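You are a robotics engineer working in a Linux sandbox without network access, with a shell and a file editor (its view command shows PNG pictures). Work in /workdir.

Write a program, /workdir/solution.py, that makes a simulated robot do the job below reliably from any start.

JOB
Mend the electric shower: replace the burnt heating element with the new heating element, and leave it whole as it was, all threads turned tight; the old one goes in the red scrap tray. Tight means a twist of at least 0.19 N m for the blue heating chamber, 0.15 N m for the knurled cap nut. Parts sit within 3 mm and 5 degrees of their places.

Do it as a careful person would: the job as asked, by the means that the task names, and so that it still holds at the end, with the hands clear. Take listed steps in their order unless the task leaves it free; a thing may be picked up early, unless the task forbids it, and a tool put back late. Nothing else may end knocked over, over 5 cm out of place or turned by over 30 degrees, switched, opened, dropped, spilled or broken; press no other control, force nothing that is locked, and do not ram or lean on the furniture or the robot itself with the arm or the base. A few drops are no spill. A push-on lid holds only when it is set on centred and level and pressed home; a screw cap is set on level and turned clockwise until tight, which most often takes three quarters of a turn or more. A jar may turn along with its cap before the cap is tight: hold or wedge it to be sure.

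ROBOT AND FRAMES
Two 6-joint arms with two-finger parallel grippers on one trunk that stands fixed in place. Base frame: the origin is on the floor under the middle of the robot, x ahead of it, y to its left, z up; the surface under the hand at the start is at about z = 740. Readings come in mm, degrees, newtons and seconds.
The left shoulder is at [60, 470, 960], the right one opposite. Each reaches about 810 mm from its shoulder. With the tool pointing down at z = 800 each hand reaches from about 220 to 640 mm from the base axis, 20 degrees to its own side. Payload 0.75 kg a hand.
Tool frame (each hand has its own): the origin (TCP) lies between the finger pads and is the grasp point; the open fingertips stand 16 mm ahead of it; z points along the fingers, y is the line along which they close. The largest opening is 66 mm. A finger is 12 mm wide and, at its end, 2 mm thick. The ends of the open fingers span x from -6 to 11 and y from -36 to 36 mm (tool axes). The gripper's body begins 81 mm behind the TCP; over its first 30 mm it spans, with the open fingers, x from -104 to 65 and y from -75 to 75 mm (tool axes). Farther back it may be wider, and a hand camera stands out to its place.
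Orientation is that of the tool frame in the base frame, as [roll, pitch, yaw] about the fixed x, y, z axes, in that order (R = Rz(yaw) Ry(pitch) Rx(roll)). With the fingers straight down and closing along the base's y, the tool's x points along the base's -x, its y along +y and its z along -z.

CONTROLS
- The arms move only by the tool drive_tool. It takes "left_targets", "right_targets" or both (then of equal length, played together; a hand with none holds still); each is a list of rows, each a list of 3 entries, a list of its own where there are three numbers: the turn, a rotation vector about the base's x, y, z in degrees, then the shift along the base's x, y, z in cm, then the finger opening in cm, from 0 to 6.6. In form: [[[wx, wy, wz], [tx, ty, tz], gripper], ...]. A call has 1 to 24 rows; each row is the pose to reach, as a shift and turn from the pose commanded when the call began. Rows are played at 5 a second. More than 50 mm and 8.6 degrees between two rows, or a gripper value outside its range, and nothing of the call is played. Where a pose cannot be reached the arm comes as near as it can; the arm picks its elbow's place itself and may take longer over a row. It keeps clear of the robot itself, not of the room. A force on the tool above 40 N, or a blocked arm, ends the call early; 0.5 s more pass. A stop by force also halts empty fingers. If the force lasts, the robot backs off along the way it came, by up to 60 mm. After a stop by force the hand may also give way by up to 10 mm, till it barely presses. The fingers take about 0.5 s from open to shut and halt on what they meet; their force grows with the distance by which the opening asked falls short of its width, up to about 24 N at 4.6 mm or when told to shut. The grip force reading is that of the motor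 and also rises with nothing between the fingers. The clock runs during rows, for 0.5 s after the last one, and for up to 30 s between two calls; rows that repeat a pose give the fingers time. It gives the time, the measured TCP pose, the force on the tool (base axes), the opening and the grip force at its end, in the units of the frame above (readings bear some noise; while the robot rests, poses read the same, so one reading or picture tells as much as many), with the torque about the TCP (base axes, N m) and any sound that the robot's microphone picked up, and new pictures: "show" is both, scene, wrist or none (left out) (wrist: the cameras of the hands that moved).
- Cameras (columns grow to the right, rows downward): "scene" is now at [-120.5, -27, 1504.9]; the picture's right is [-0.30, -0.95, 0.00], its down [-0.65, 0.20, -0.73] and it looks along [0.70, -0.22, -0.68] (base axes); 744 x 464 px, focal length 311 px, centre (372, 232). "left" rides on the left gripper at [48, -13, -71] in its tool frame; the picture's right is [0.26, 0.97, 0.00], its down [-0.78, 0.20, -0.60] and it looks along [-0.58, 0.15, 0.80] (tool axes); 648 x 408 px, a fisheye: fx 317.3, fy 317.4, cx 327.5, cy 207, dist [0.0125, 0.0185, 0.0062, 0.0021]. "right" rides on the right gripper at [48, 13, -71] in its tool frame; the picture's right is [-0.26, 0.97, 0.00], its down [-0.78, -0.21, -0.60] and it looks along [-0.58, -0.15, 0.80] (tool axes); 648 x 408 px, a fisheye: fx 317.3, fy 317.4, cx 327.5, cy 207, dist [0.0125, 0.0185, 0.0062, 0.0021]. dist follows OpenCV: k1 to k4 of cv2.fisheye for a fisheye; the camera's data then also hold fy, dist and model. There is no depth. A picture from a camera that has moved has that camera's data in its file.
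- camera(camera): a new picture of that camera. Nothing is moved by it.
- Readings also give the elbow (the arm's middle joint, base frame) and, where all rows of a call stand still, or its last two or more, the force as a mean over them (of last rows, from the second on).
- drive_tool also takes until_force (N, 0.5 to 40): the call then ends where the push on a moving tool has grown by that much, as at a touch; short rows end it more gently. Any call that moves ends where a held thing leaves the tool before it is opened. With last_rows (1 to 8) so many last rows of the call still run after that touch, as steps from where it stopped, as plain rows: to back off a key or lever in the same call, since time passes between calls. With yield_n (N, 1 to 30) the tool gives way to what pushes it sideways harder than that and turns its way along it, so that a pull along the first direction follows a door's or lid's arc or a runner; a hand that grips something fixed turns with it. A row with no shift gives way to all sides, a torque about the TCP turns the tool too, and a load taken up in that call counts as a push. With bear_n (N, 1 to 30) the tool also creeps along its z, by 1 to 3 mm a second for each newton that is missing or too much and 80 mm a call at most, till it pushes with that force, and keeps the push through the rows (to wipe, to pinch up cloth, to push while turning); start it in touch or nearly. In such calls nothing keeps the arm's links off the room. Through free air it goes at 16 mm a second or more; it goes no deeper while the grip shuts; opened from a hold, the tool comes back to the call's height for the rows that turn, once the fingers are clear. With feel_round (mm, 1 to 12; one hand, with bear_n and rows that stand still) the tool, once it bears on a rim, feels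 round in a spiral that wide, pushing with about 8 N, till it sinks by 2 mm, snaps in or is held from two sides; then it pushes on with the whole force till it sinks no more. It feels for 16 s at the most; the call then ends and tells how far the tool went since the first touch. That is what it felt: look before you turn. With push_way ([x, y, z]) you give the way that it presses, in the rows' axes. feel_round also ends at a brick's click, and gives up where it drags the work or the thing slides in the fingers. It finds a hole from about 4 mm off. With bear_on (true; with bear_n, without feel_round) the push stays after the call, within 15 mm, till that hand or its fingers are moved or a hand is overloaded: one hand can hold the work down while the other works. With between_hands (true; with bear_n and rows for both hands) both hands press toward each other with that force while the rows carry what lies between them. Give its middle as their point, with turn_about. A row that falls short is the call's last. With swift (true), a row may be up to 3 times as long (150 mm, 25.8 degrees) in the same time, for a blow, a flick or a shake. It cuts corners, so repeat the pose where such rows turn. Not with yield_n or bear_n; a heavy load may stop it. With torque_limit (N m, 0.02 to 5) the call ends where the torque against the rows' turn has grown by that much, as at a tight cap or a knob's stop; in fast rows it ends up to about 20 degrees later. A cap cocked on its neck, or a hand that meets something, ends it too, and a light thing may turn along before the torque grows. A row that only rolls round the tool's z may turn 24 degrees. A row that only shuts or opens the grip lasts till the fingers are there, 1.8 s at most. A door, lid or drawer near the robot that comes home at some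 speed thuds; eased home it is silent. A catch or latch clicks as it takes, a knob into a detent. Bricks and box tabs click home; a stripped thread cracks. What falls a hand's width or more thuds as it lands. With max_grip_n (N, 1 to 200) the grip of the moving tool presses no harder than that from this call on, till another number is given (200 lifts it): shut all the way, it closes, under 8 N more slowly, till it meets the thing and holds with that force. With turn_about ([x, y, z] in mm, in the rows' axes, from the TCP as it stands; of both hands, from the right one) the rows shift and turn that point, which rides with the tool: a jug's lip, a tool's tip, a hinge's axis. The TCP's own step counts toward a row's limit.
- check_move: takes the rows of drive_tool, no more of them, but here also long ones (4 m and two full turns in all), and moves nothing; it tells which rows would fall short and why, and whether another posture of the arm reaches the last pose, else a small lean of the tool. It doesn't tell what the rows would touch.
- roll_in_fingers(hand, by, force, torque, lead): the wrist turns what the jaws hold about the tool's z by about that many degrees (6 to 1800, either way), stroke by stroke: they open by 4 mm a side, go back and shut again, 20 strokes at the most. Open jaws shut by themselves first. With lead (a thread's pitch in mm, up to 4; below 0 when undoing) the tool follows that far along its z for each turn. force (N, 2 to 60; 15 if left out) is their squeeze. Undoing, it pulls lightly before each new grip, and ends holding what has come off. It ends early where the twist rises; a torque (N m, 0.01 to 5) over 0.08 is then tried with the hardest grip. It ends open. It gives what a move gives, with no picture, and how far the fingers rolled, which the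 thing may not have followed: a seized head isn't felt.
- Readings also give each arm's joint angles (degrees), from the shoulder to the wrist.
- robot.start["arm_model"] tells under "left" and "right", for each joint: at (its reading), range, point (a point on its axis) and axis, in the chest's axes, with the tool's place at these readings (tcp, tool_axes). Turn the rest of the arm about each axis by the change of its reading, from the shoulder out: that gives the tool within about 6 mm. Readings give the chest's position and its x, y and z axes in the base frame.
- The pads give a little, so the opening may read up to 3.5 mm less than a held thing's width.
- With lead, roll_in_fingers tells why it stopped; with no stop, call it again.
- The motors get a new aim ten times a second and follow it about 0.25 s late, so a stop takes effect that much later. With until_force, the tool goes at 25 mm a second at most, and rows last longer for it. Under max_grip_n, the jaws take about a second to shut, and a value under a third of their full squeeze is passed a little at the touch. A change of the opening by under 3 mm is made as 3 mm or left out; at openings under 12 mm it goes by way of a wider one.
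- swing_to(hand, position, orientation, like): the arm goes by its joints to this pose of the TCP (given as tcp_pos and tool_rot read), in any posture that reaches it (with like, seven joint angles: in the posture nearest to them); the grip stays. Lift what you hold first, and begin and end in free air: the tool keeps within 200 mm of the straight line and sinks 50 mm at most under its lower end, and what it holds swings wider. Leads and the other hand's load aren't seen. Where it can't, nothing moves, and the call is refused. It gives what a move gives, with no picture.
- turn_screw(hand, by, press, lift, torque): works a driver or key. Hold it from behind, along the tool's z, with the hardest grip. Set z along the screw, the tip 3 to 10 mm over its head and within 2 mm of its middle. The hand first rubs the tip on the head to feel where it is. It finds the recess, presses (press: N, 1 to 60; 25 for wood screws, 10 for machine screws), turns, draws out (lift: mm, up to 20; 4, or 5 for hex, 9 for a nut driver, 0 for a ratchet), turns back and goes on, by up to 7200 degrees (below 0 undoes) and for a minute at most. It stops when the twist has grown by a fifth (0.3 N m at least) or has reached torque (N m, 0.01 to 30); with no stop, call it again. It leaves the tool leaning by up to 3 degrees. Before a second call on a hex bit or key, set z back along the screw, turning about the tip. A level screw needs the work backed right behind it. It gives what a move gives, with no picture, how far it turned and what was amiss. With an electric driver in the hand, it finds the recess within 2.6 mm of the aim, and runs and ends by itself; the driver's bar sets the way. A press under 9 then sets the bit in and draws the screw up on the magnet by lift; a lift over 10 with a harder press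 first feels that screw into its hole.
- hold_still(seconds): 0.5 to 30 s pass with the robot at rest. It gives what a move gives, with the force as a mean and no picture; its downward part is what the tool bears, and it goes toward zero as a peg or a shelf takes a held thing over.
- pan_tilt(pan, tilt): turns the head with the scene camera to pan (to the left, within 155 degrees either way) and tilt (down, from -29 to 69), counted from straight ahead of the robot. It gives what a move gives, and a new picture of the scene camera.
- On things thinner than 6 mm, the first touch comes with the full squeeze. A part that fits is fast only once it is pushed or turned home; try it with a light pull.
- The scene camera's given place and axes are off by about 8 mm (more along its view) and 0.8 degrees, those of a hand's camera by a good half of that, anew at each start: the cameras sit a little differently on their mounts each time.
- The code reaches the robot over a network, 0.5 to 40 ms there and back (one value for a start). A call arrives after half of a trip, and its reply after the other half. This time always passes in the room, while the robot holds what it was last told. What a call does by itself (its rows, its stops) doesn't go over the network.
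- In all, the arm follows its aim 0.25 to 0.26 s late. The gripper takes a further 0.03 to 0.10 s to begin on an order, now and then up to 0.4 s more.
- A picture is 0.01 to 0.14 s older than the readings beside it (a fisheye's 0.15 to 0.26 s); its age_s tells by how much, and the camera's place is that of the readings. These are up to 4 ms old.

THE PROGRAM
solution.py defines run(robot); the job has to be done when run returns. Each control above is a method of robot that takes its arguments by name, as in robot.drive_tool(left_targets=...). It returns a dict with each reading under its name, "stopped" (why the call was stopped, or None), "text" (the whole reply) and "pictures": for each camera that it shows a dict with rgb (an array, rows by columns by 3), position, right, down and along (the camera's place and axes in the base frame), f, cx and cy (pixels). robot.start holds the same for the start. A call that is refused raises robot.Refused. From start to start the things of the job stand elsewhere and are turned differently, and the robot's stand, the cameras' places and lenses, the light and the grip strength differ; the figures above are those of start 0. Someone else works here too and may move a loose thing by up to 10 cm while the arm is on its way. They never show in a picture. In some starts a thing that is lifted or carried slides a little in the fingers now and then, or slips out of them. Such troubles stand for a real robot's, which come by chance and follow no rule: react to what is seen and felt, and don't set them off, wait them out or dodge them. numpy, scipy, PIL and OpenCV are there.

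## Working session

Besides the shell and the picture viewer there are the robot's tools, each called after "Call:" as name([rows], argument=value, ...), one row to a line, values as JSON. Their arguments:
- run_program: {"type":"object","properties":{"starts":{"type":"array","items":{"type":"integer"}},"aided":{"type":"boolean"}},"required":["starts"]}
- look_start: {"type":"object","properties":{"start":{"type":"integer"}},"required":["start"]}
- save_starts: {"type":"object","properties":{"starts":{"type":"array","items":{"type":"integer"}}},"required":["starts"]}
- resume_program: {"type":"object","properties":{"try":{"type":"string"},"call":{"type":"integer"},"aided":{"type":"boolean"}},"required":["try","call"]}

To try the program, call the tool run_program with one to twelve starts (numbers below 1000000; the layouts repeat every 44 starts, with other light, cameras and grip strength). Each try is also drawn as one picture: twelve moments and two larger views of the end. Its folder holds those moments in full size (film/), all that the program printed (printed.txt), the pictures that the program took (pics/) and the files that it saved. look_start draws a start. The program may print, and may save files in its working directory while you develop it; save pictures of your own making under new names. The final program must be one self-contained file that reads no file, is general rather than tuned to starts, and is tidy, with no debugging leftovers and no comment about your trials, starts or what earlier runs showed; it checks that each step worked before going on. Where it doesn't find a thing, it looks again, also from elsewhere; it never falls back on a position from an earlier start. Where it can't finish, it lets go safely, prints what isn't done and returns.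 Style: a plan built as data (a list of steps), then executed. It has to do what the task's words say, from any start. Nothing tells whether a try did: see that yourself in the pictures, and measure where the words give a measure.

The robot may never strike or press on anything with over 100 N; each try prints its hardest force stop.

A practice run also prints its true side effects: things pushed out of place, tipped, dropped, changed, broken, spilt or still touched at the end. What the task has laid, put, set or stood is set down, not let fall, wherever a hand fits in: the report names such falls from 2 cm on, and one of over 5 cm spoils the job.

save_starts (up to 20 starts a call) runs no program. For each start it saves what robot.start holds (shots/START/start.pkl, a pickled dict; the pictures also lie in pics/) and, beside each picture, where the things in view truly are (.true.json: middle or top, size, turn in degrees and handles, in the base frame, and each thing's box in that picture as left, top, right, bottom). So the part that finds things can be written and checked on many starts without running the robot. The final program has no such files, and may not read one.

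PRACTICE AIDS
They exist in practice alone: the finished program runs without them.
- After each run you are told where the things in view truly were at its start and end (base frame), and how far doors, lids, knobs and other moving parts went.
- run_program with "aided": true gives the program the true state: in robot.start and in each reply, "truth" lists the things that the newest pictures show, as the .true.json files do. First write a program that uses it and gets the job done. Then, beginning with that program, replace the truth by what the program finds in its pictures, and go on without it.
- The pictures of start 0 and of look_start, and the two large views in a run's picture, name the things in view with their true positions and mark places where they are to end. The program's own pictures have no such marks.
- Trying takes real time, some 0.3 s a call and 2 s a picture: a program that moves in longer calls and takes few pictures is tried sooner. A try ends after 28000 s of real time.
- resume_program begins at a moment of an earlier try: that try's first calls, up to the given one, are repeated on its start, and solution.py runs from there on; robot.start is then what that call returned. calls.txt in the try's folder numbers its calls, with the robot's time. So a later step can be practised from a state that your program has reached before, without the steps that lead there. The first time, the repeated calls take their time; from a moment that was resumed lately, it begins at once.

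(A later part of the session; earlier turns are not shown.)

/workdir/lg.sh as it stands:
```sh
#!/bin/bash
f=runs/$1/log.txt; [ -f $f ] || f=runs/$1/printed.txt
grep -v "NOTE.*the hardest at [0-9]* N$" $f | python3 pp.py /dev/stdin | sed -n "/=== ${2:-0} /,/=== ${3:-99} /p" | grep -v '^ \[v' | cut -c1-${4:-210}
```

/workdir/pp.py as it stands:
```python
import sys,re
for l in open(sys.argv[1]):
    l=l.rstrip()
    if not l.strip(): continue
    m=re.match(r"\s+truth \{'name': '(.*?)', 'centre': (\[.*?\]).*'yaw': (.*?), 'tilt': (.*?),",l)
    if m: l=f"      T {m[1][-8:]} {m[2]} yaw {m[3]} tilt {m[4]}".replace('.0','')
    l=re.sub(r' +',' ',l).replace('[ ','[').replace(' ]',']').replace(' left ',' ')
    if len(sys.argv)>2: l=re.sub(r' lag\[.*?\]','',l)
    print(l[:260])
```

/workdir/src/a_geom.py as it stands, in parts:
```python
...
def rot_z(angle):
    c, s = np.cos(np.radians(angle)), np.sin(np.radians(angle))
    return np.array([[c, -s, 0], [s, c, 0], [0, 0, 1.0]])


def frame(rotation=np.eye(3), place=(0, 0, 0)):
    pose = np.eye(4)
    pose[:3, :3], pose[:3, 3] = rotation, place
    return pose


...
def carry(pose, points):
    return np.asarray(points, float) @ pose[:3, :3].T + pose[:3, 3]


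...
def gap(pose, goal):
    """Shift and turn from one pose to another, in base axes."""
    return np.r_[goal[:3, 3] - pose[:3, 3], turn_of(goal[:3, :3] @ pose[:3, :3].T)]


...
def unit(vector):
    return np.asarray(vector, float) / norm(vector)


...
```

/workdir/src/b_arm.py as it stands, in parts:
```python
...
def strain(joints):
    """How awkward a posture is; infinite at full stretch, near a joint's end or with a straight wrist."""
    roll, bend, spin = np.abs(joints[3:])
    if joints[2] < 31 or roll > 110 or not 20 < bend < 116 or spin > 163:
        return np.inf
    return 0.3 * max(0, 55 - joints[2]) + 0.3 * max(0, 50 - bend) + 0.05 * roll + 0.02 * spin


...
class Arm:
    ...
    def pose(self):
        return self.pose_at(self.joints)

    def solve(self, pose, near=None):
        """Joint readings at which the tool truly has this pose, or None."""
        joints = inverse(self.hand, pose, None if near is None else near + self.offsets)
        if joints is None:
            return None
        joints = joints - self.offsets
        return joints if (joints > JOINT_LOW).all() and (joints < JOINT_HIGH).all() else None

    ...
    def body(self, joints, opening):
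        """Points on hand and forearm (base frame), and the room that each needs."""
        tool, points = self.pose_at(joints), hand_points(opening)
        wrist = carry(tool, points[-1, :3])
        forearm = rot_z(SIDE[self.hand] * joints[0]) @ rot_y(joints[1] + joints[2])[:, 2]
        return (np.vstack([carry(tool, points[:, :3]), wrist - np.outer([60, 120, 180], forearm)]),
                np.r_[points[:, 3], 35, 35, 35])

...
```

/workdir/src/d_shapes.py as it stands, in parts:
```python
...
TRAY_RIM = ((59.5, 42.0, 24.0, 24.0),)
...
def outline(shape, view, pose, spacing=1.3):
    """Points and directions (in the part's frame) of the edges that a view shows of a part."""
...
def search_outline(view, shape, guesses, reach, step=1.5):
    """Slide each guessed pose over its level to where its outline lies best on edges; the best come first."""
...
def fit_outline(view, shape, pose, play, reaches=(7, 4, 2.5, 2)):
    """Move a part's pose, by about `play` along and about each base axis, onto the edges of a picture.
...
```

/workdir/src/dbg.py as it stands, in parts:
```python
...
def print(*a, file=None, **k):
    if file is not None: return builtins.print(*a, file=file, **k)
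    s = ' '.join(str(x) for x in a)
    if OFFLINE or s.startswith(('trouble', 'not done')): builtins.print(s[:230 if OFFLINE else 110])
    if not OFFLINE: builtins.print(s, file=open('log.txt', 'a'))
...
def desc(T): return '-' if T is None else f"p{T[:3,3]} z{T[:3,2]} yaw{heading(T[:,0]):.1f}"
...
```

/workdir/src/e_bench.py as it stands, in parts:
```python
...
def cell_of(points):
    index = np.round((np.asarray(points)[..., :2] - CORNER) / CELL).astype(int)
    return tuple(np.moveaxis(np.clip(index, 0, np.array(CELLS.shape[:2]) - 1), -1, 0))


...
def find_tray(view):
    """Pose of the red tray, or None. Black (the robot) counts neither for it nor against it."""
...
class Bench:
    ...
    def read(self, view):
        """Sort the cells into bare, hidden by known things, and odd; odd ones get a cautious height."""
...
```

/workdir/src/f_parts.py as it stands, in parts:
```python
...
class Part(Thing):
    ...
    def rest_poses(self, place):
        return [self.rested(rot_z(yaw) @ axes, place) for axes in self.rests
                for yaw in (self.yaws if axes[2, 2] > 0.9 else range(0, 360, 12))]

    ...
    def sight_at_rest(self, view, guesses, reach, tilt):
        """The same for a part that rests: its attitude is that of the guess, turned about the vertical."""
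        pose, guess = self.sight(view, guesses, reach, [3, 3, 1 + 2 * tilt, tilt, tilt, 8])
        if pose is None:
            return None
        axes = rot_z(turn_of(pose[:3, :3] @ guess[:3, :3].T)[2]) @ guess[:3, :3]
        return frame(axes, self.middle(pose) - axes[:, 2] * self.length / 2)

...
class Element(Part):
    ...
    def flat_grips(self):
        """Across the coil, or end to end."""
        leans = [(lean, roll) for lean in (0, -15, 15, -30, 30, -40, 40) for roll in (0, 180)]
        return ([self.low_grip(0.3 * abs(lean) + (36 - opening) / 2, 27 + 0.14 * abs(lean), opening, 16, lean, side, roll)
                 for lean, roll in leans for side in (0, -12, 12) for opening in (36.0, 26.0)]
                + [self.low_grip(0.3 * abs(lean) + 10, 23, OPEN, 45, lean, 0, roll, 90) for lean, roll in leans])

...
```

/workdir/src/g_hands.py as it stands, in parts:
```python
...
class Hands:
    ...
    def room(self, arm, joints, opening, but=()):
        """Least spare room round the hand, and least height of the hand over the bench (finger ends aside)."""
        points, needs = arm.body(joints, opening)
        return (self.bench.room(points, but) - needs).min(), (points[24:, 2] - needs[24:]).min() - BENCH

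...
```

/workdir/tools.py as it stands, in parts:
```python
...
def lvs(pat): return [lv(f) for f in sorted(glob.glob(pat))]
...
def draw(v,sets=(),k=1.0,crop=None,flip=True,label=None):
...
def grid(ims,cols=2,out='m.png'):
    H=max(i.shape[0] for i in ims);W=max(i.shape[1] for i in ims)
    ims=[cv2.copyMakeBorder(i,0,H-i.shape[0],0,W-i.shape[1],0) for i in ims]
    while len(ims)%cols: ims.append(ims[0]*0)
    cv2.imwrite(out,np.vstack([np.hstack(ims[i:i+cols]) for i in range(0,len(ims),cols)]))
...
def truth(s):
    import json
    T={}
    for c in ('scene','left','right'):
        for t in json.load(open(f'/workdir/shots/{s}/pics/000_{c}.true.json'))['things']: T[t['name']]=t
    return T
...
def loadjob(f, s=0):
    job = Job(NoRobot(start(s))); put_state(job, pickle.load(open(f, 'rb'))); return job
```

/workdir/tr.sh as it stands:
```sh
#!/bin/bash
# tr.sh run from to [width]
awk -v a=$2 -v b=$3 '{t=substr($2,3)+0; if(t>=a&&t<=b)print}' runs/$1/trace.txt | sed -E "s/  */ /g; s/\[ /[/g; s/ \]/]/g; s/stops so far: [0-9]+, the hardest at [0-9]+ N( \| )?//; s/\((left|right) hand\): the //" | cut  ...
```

View /workdir/m.png

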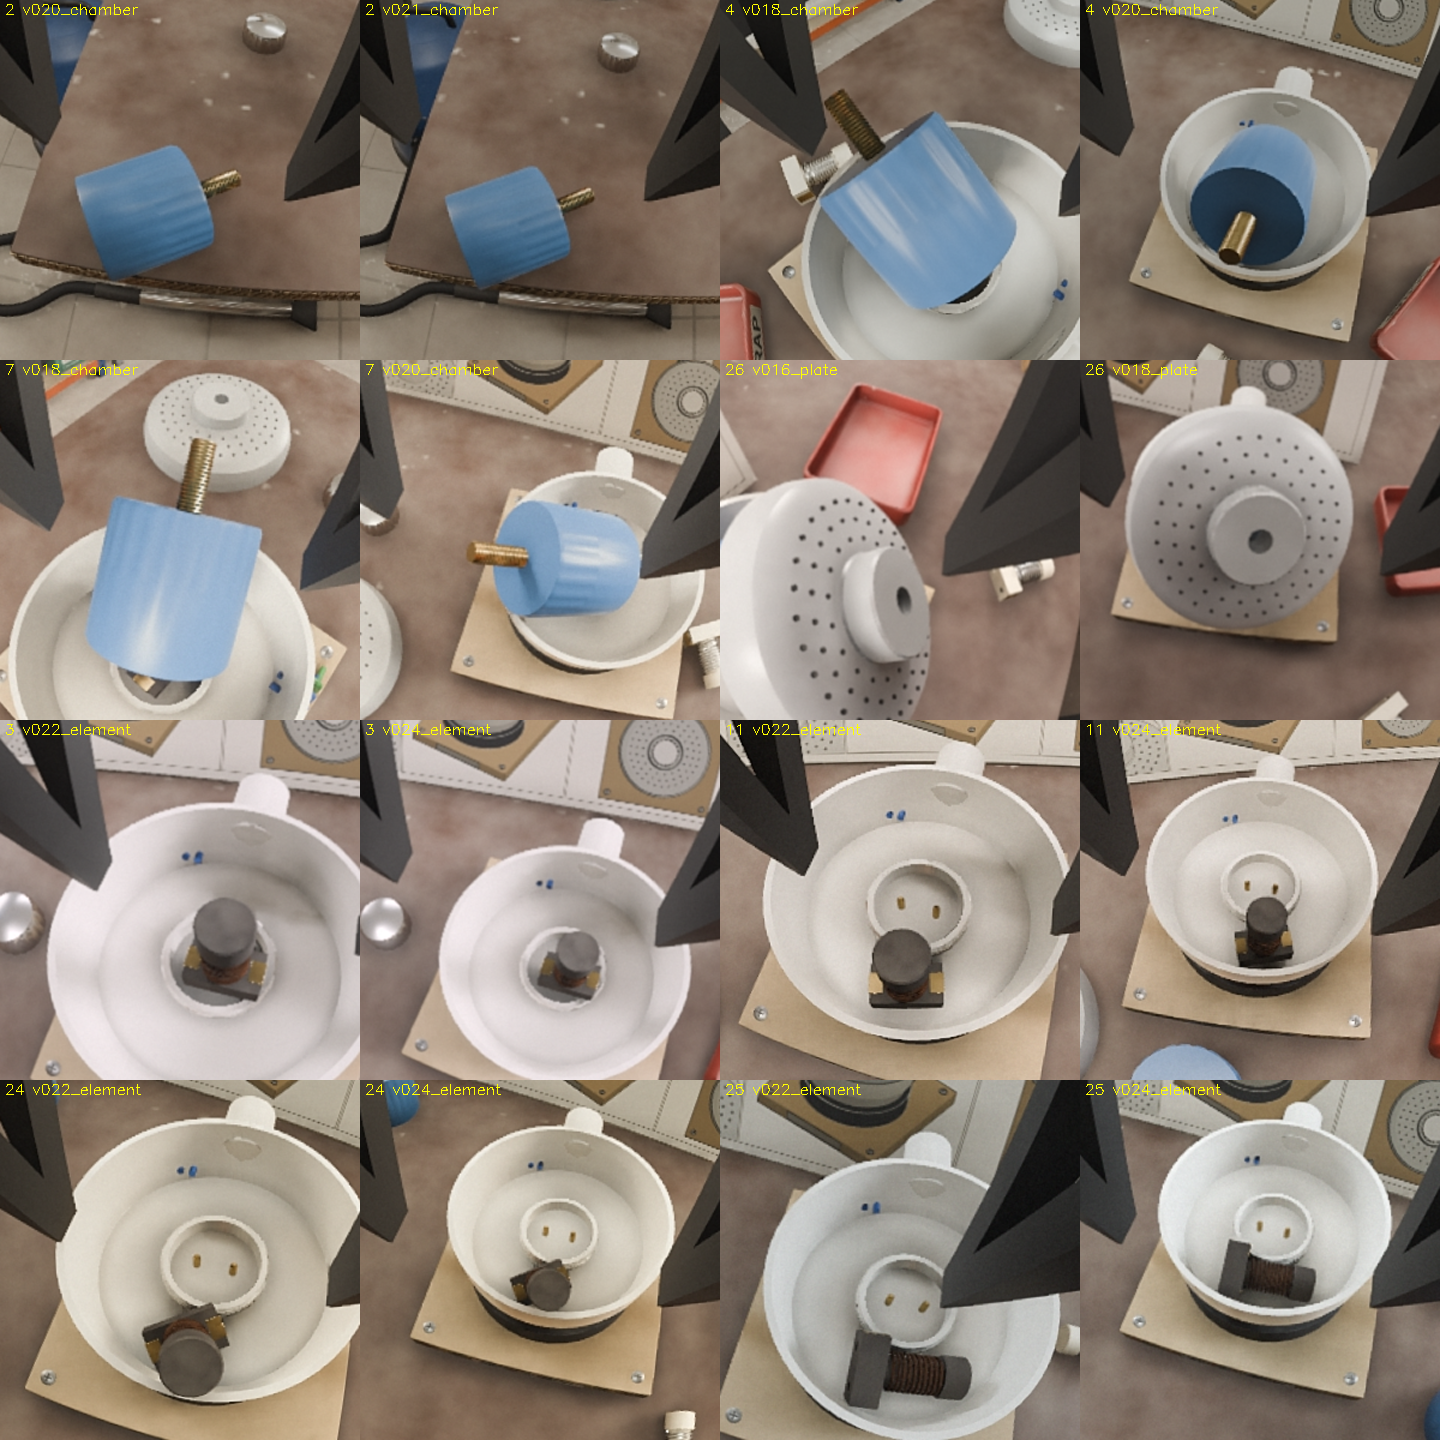

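```bash
cd /workdir && ./tr.sh 019_start19 450 462 230; grep -n "" runs/019_start19/calls.txt | sed -n '268,276p' | cut -c1-260; ./lg.sh 019_start13 2 3 200 | head; python3 - <<'E'
from tools import *
job=loadjob('runs/019_start13/state_03.pkl')
v=[v for v in lvs('runs/019_start13/v*_s02.pkl') if v.dist is not None][0]
p=job.new
print(desc(p.pose), job.base.pose[:3,3], job.tray.pose[:3,3])
if p.pose is None:
    p.pose=p.sight_at_rest(v,p.rest_poses(np.array([262,45,740.])),18,1)
for arm in job.arms:
  for g in p.flat_grips():
    tool=p.pose@g.tool; j=arm.solve(tool)
    if j is not None and strain(j)<np.inf:
        pts,needs=arm.body(j,g.opening); r=job.bench.room(pts,[p])-needs; i=r.argmin()
        if r[i]>-8: print(arm.hand,round(g.cost),g.opening,tool[:3,2],r[i].round(1),i,pts[i],job.bench.heights[cell_of(pts[i])], round(job.room(arm,j,g.opening,[p])[1],1))
E
```

```text
#264 t=452.1 l n3 {'bear_n': 8, 'feel_round': 3} p[425.41 49.67 831.38] z[0.04 -0.01 -1.] j[49.5 47.5 58.9 0.7 70.6 49.2] lag[0. 0. 0. 0. 0. 0.] F[-0.5 1.4 6.4] T[0.03 0.07 0.02] w16.5 the left tool went since the first touch: [-3
#265 t=452.8 l n1 p[425.33 49.66 831.17] z[0.04 -0.01 -1.] j[49.5 47.4 59. 0.7 70.5 49.2] lag[0.01 -0.88 -0.52 -0.02 -0.1 0.] F[-1.1 -0.3 10.5] T[0.02 0.04 0.] w16.5 
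#266 t=453.5 l n1 p[425.2 49.69 830.94] z[0.04 -0.01 -1.] j[49.5 47.4 59. 0.7 70.5 49.2] lag[0.01 -1.7 -0.86 0. -0.18 0.] F[0.4 0.2 15.] T[0.03 -0.05 -0.01] w16.5 
#267 t=454.2 l n1 p[425.77 49.82 830.25] z[0.04 -0.01 -1.] j[49.4 47.5 59.1 0.8 70.2 49.2] lag[-0.06 -2.39 -1.15 0.08 -0.41 0.] F[3.6 -5.4 15.5] T[0.05 0. 0.] w16.5 heard: snap
#268 t=455.0 l n1 p[426.05 49.71 830.06] z[0.04 -0.02 -1.] j[49.4 47.5 59.1 0.8 70.1 49.2] lag[-0.08 -3.06 -1.51 0.09 -0.51 -0.01] F[4.6 -5.2 20.9] T[0.03 0.13 0.01] w16.5 
#269 t=455.8 l n1 p[426.62 49.67 829.54] z[0.04 -0.02 -1.] j[49.4 47.5 59.3 0.8 69.9 49.2] lag[-0.12 -3.31 -1.53 0.07 -0.79 -0.02] F[3.5 -4. 26.7] T[-0.08 -0.1 -0.03] w16.5 
#270 t=461.1 l n24 p[463.46 189.9 864.59] z[-0.01 0.04 -1.] j[35.4 33.8 77.4 0.6 69.5 164.5] lag[0.9 0.42 -2.81 -1.73 3.6 1.33] F[0.5 0. 1.3] T[0.02 0.07 -0.03] w16.5 heard: pop
268:268 455.0 s drive_tool
269:269 455.8 s drive_tool
270:270 461.1 s drive_tool
271:271 462.3 s drive_tool
272:272 463.2 s drive_tool
273:273 463.9 s drive_tool
274:274 464.6 s drive_tool
275:275 464.6 s camera
276:276 465.8 s drive_tool
=== 2 stand the new element ready: call 30 t=None cpu=3
tray 0.83 [310. -184.] 115.0
patches [(array([490., 174.]), 1.03, array([0.19, 0.31, 0.35], dtype=float32)), (array([498., 106.]), 1.17, array([0.17, 0.29, 0.32], dtype=float32)), (array([550., -218.]), 1.19, array([0.21, 0.32, 0
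 sight new element [0.28, 0.33, 0.12, 0.24] p[424.08 -92.15 755.68] z[0.02 0.99 -0.17] yaw-89.6
 sight new element [0.33, 0.34, 0.29, 0.41] p[249.6 22.06 739.94] z[0. 0. 1.] yaw98.8
 sight new element [0.36, 0.17, 0.2, 0.21] p[163.02 -58.29 755.18] z[0.97 0.22 -0.11] yaw-167.8
 sight new element [0.82, 0.81, 0.48, 0.55] p[262.88 62.72 748.52] z[-0.37 -0.93 0.02] yaw-21.5
 choose new element inf None
done: stand the new element ready
=== 3 take off the cap nut: call 47 t=None cpu=15
p[262.88  62.72 748.41] z[-0.37 -0.93  0.02] yaw-21.5 [366.61 -10.66 740.  ] [ 298. -182.  740.]
left 15 26.0 [-0.19  0.08 -0.98] -6.1 58 [324.48  28.89 827.53] 0.0 23.3
left 9 36.0 [-0.18 -0.47 -0.87] -4.7 78 [330.58  29.94 838.32] 0.0 20.5
left 14 26.0 [-0.18 -0.47 -0.87] -4.7 78 [330.58  29.94 838.32] 0.0 20.5
left 24 26.0 [-0.35 -0.4  -0.85] -6.7 78 [347.52  25.12 823.7 ] 0.0 17.8
left 9 36.0 [-0.18 -0.47 -0.87] -2.2 76 [328.99  25.91 840.82] 0.0 19.1
left 14 26.0 [-0.18 -0.47 -0.87] -2.4 29 [271.18  48.32 761.34] 21.590700149536133 19.1
left 12 36.0 [-0.24 -0.6  -0.77] -2.3 78 [335.62  42.73 832.62] 0.0 7.2
left 17 26.0 [-0.24 -0.6  -0.77] -3.3 24 [270.56  46.75 759.43] 21.0 7.2
left 22 36.0 [-0.38 -0.54 -0.75] -4.8 78 [352.27  39.82 819.17] 0.0 6.2
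left 27 26.0 [-0.38 -0.54 -0.75] -7.7 26 [285.29  43.64 756.8 ] 24.590700149536133 5.1
left 12 36.0 [-0.24 -0.6  -0.77] -4.6 76 [334.22  39.16 835.83] 0.0 15.4
left 17 26.0 [-0.24 -0.6  -0.77] -5.0 29 [271.35  48.74 757.63] 21.590700149536133 15.4
left 22 36.0 [-0.38 -0.54 -0.75] -7.0 29 [279.3   49.27 757.66] 24.590700149536133 12.8
left 10 66.0 [ 0.  0. -1.] -5.7 104 [344.73 -20.05 839.32] 0.0 26.1
right 15 26.0 [-0.19  0.08 -0.98] -6.1 58 [324.48  28.89 827.53] 0.0 23.3
right 10 66.0 [ 0.  0. -1.] -5.7 104 [344.73 -20.05 839.32] 0.0 26.1
```

```bash
cd /workdir && python3 - <<'E'
from tools import *
import re
seen=set()
for f in sorted(glob.glob('runs/0[12]*_start*/log.txt'))[::-1]:
    s=int(f.split('start')[1].split('/')[0])
    if s in seen: continue
    t=open(f).read(); m=re.search(r'shower at p\[(.*?)\].*yaw(\S+) shift \[(.*?)\]',t)
    if not m: continue
    seen.add(s); p=np.array(m[1].split(),float)[:2]; sh=np.array(m[3].split(),float)[:2]
    T=truth(s); c=np.array(T['grey spray plate']['centre'][:2]) if 'grey spray plate' in T else None
    if c is None: continue
    r=unit(c-[60,470]); tg=np.array([-r[1],r[0]])
    sc=p-sh-c
    m2=re.findall(r'tray [\d.]+ \[(.*?)\]',t); tr=np.array(m2[0].split(),float); tt=np.array(T['red scrap tray']['centre'][:2]) if 'red scrap tray' in T else tr*np.nan
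    print(s,'arm rad %.1f tan %.1f (%.1f deg) yaw %s | scene rad %.1f tan %.1f | tray-vs-shower scene err'%((p-c)@r,(p-c)@tg,np.degrees((p-c)@tg/norm(c-[60,470])),m[2],sc@r,sc@tg),(tr-tt-sc).round())
E
```

```text
8 arm rad 1.0 tan -9.1 (-0.9 deg) yaw -0.7 | scene rad 0.5 tan -8.9 | tray-vs-shower scene err [ 9. -1.]
7 arm rad 3.7 tan -0.2 (-0.0 deg) yaw -0.3 | scene rad 3.2 tan 13.6 | tray-vs-shower scene err [4. 3.]
4 arm rad -3.4 tan -1.0 (-0.1 deg) yaw 0.3 | scene rad 13.4 tan 13.0 | tray-vs-shower scene err [11. -5.]
3 arm rad 1.4 tan -26.6 (-2.7 deg) yaw -2.2 | scene rad 7.9 tan 6.9 | tray-vs-shower scene err [3. 0.]
27 arm rad 0.1 tan -0.5 (-0.1 deg) yaw 0.2 | scene rad 8.4 tan -0.7 | tray-vs-shower scene err [ 0. -4.]
26 arm rad 4.6 tan 13.6 (1.4 deg) yaw 0.6 | scene rad -14.5 tan 2.5 | tray-vs-shower scene err [11.  0.]
25 arm rad 8.9 tan 4.1 (0.5 deg) yaw -0.2 | scene rad 10.0 tan 14.7 | tray-vs-shower scene err [ 4. -2.]
24 arm rad 2.5 tan -1.3 (-0.1 deg) yaw -0.0 | scene rad 4.0 tan 3.5 | tray-vs-shower scene err [-6. -3.]
2 arm rad -1.7 tan 8.1 (0.9 deg) yaw 0.6 | scene rad 2.0 tan 19.8 | tray-vs-shower scene err [ 6. -3.]
16 arm rad 3.2 tan -3.3 (-0.3 deg) yaw -0.7 | scene rad 5.0 tan 2.6 | tray-vs-shower scene err [-3. -2.]
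15 arm rad 3.1 tan -13.3 (-1.6 deg) yaw -1.1 | scene rad 14.3 tan -7.7 | tray-vs-shower scene err [7. 1.]
11 arm rad -0.8 tan -7.7 (-0.8 deg) yaw 0.1 | scene rad -8.5 tan -2.3 | tray-vs-shower scene err [1. 0.]
9 arm rad -1.9 tan 6.0 (0.6 deg) yaw 0.5 | scene rad 19.2 tan 11.7 | tray-vs-shower scene err [ 9. -7.]
6 arm rad -2.8 tan 2.0 (0.4 deg) yaw -14.3 | scene rad 3.4 tan 11.9 | tray-vs-shower scene err [11.  1.]
5 arm rad -1.6 tan 6.4 (0.7 deg) yaw 0.7 | scene rad 1.1 tan 15.2 | tray-vs-shower scene err [11. -5.]
29 arm rad 6.0 tan -1.4 (-0.1 deg) yaw -0.2 | scene rad -19.4 tan -3.5 | tray-vs-shower scene err [13.  3.]
19 arm rad -2.7 tan 5.1 (0.5 deg) yaw 0.3 | scene rad -14.2 tan -6.4 | tray-vs-shower scene err [-3.  1.]
17 arm rad 3.6 tan -4.5 (-0.5 deg) yaw -0.7 | scene rad -11.4 tan 23.3 | tray-vs-shower scene err [ 2. -2.]
13 arm rad 0.1 tan -10.1 (-1.0 deg) yaw -0.8 | scene rad 3.5 tan 12.7 | tray-vs-shower scene err [ 3. -7.]
1 arm rad 13.5 tan 1.1 (0.1 deg) yaw -0.9 | scene rad -3.0 tan 1.0 | tray-vs-shower scene err [11. -4.]
0 arm rad -2.8 tan 7.6 (0.8 deg) yaw 0.7 | scene rad -9.0 tan -12.7 | tray-vs-shower scene err [ 4. -3.]
```

```bash
cd /workdir && python3 - <<'E'
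from tools import *
import time
ims=[]
for s in (1,3,4,7,19,29):
    job=loadjob(f'runs/019_start{s}/state_08.pkl')
    vs=[v for v in lvs(f'runs/019_start{s}/v*_s07.pkl') if v.dist is not None][-2:]
    for v in vs:
        t=time.time()
        g=[job.tray.pose@frame(rot_z(a)) for a in (0,-4,4)]
        near=search_outline(v,TRAY_RIM,g,30,2)
        q,p=max((fit_outline(v,TRAY_RIM,n,[4,4,1,.3,.3,4]) for n in near),key=lambda f:f[0])
        print(s,round(q,2),gap(job.tray.pose,p),round(time.time()-t,1)); p2=find_tray(v)
        ims.append(draw(v,[carry(p,outline(TRAY_RIM,v,p)[0])],k=0.55,label=str(s)))
grid(ims,4)
E
```

```text
1 0.81 [-4.04 -0.46 -2.21  0.17 -0.1  -1.68] 0.1
tray 0.68 [ 356. -176.] 50.0
1 0.71 [-3.64  0.1   0.21  0.   -0.03 -1.79] 0.1
tray 0.35 [ 358. -158.] 55.0
3 0.83 [-4.26  1.59 -0.57  0.02  0.02 -2.35] 0.1
tray 0.51 [468. -98.] 165.0
3 0.87 [-2.33 -0.01 -3.22  0.26  0.15 -2.31] 0.1
tray 0.74 [464. -94.] 160.0
4 0.81 [ 0.71  5.38 -0.63  0.04  0.01 -1.86] 0.1
tray 0.63 [356. -14.] 59.99999999999999
4 0.88 [-0.76  2.51 -3.07 -0.03  0.18 -1.83] 0.1
tray 0.8 [358. -14.] 59.99999999999999
7 0.9 [ 0.49 -4.69 -1.24  0.04 -0.08 -0.42] 0.1
tray 0.7 [ 160. -484.] 65.0Traceback (most recent call last):
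  File "<stdin>", line 12, in <module>
  File "<string>", line 754, in find_tray
IndexError: list index out of range
```

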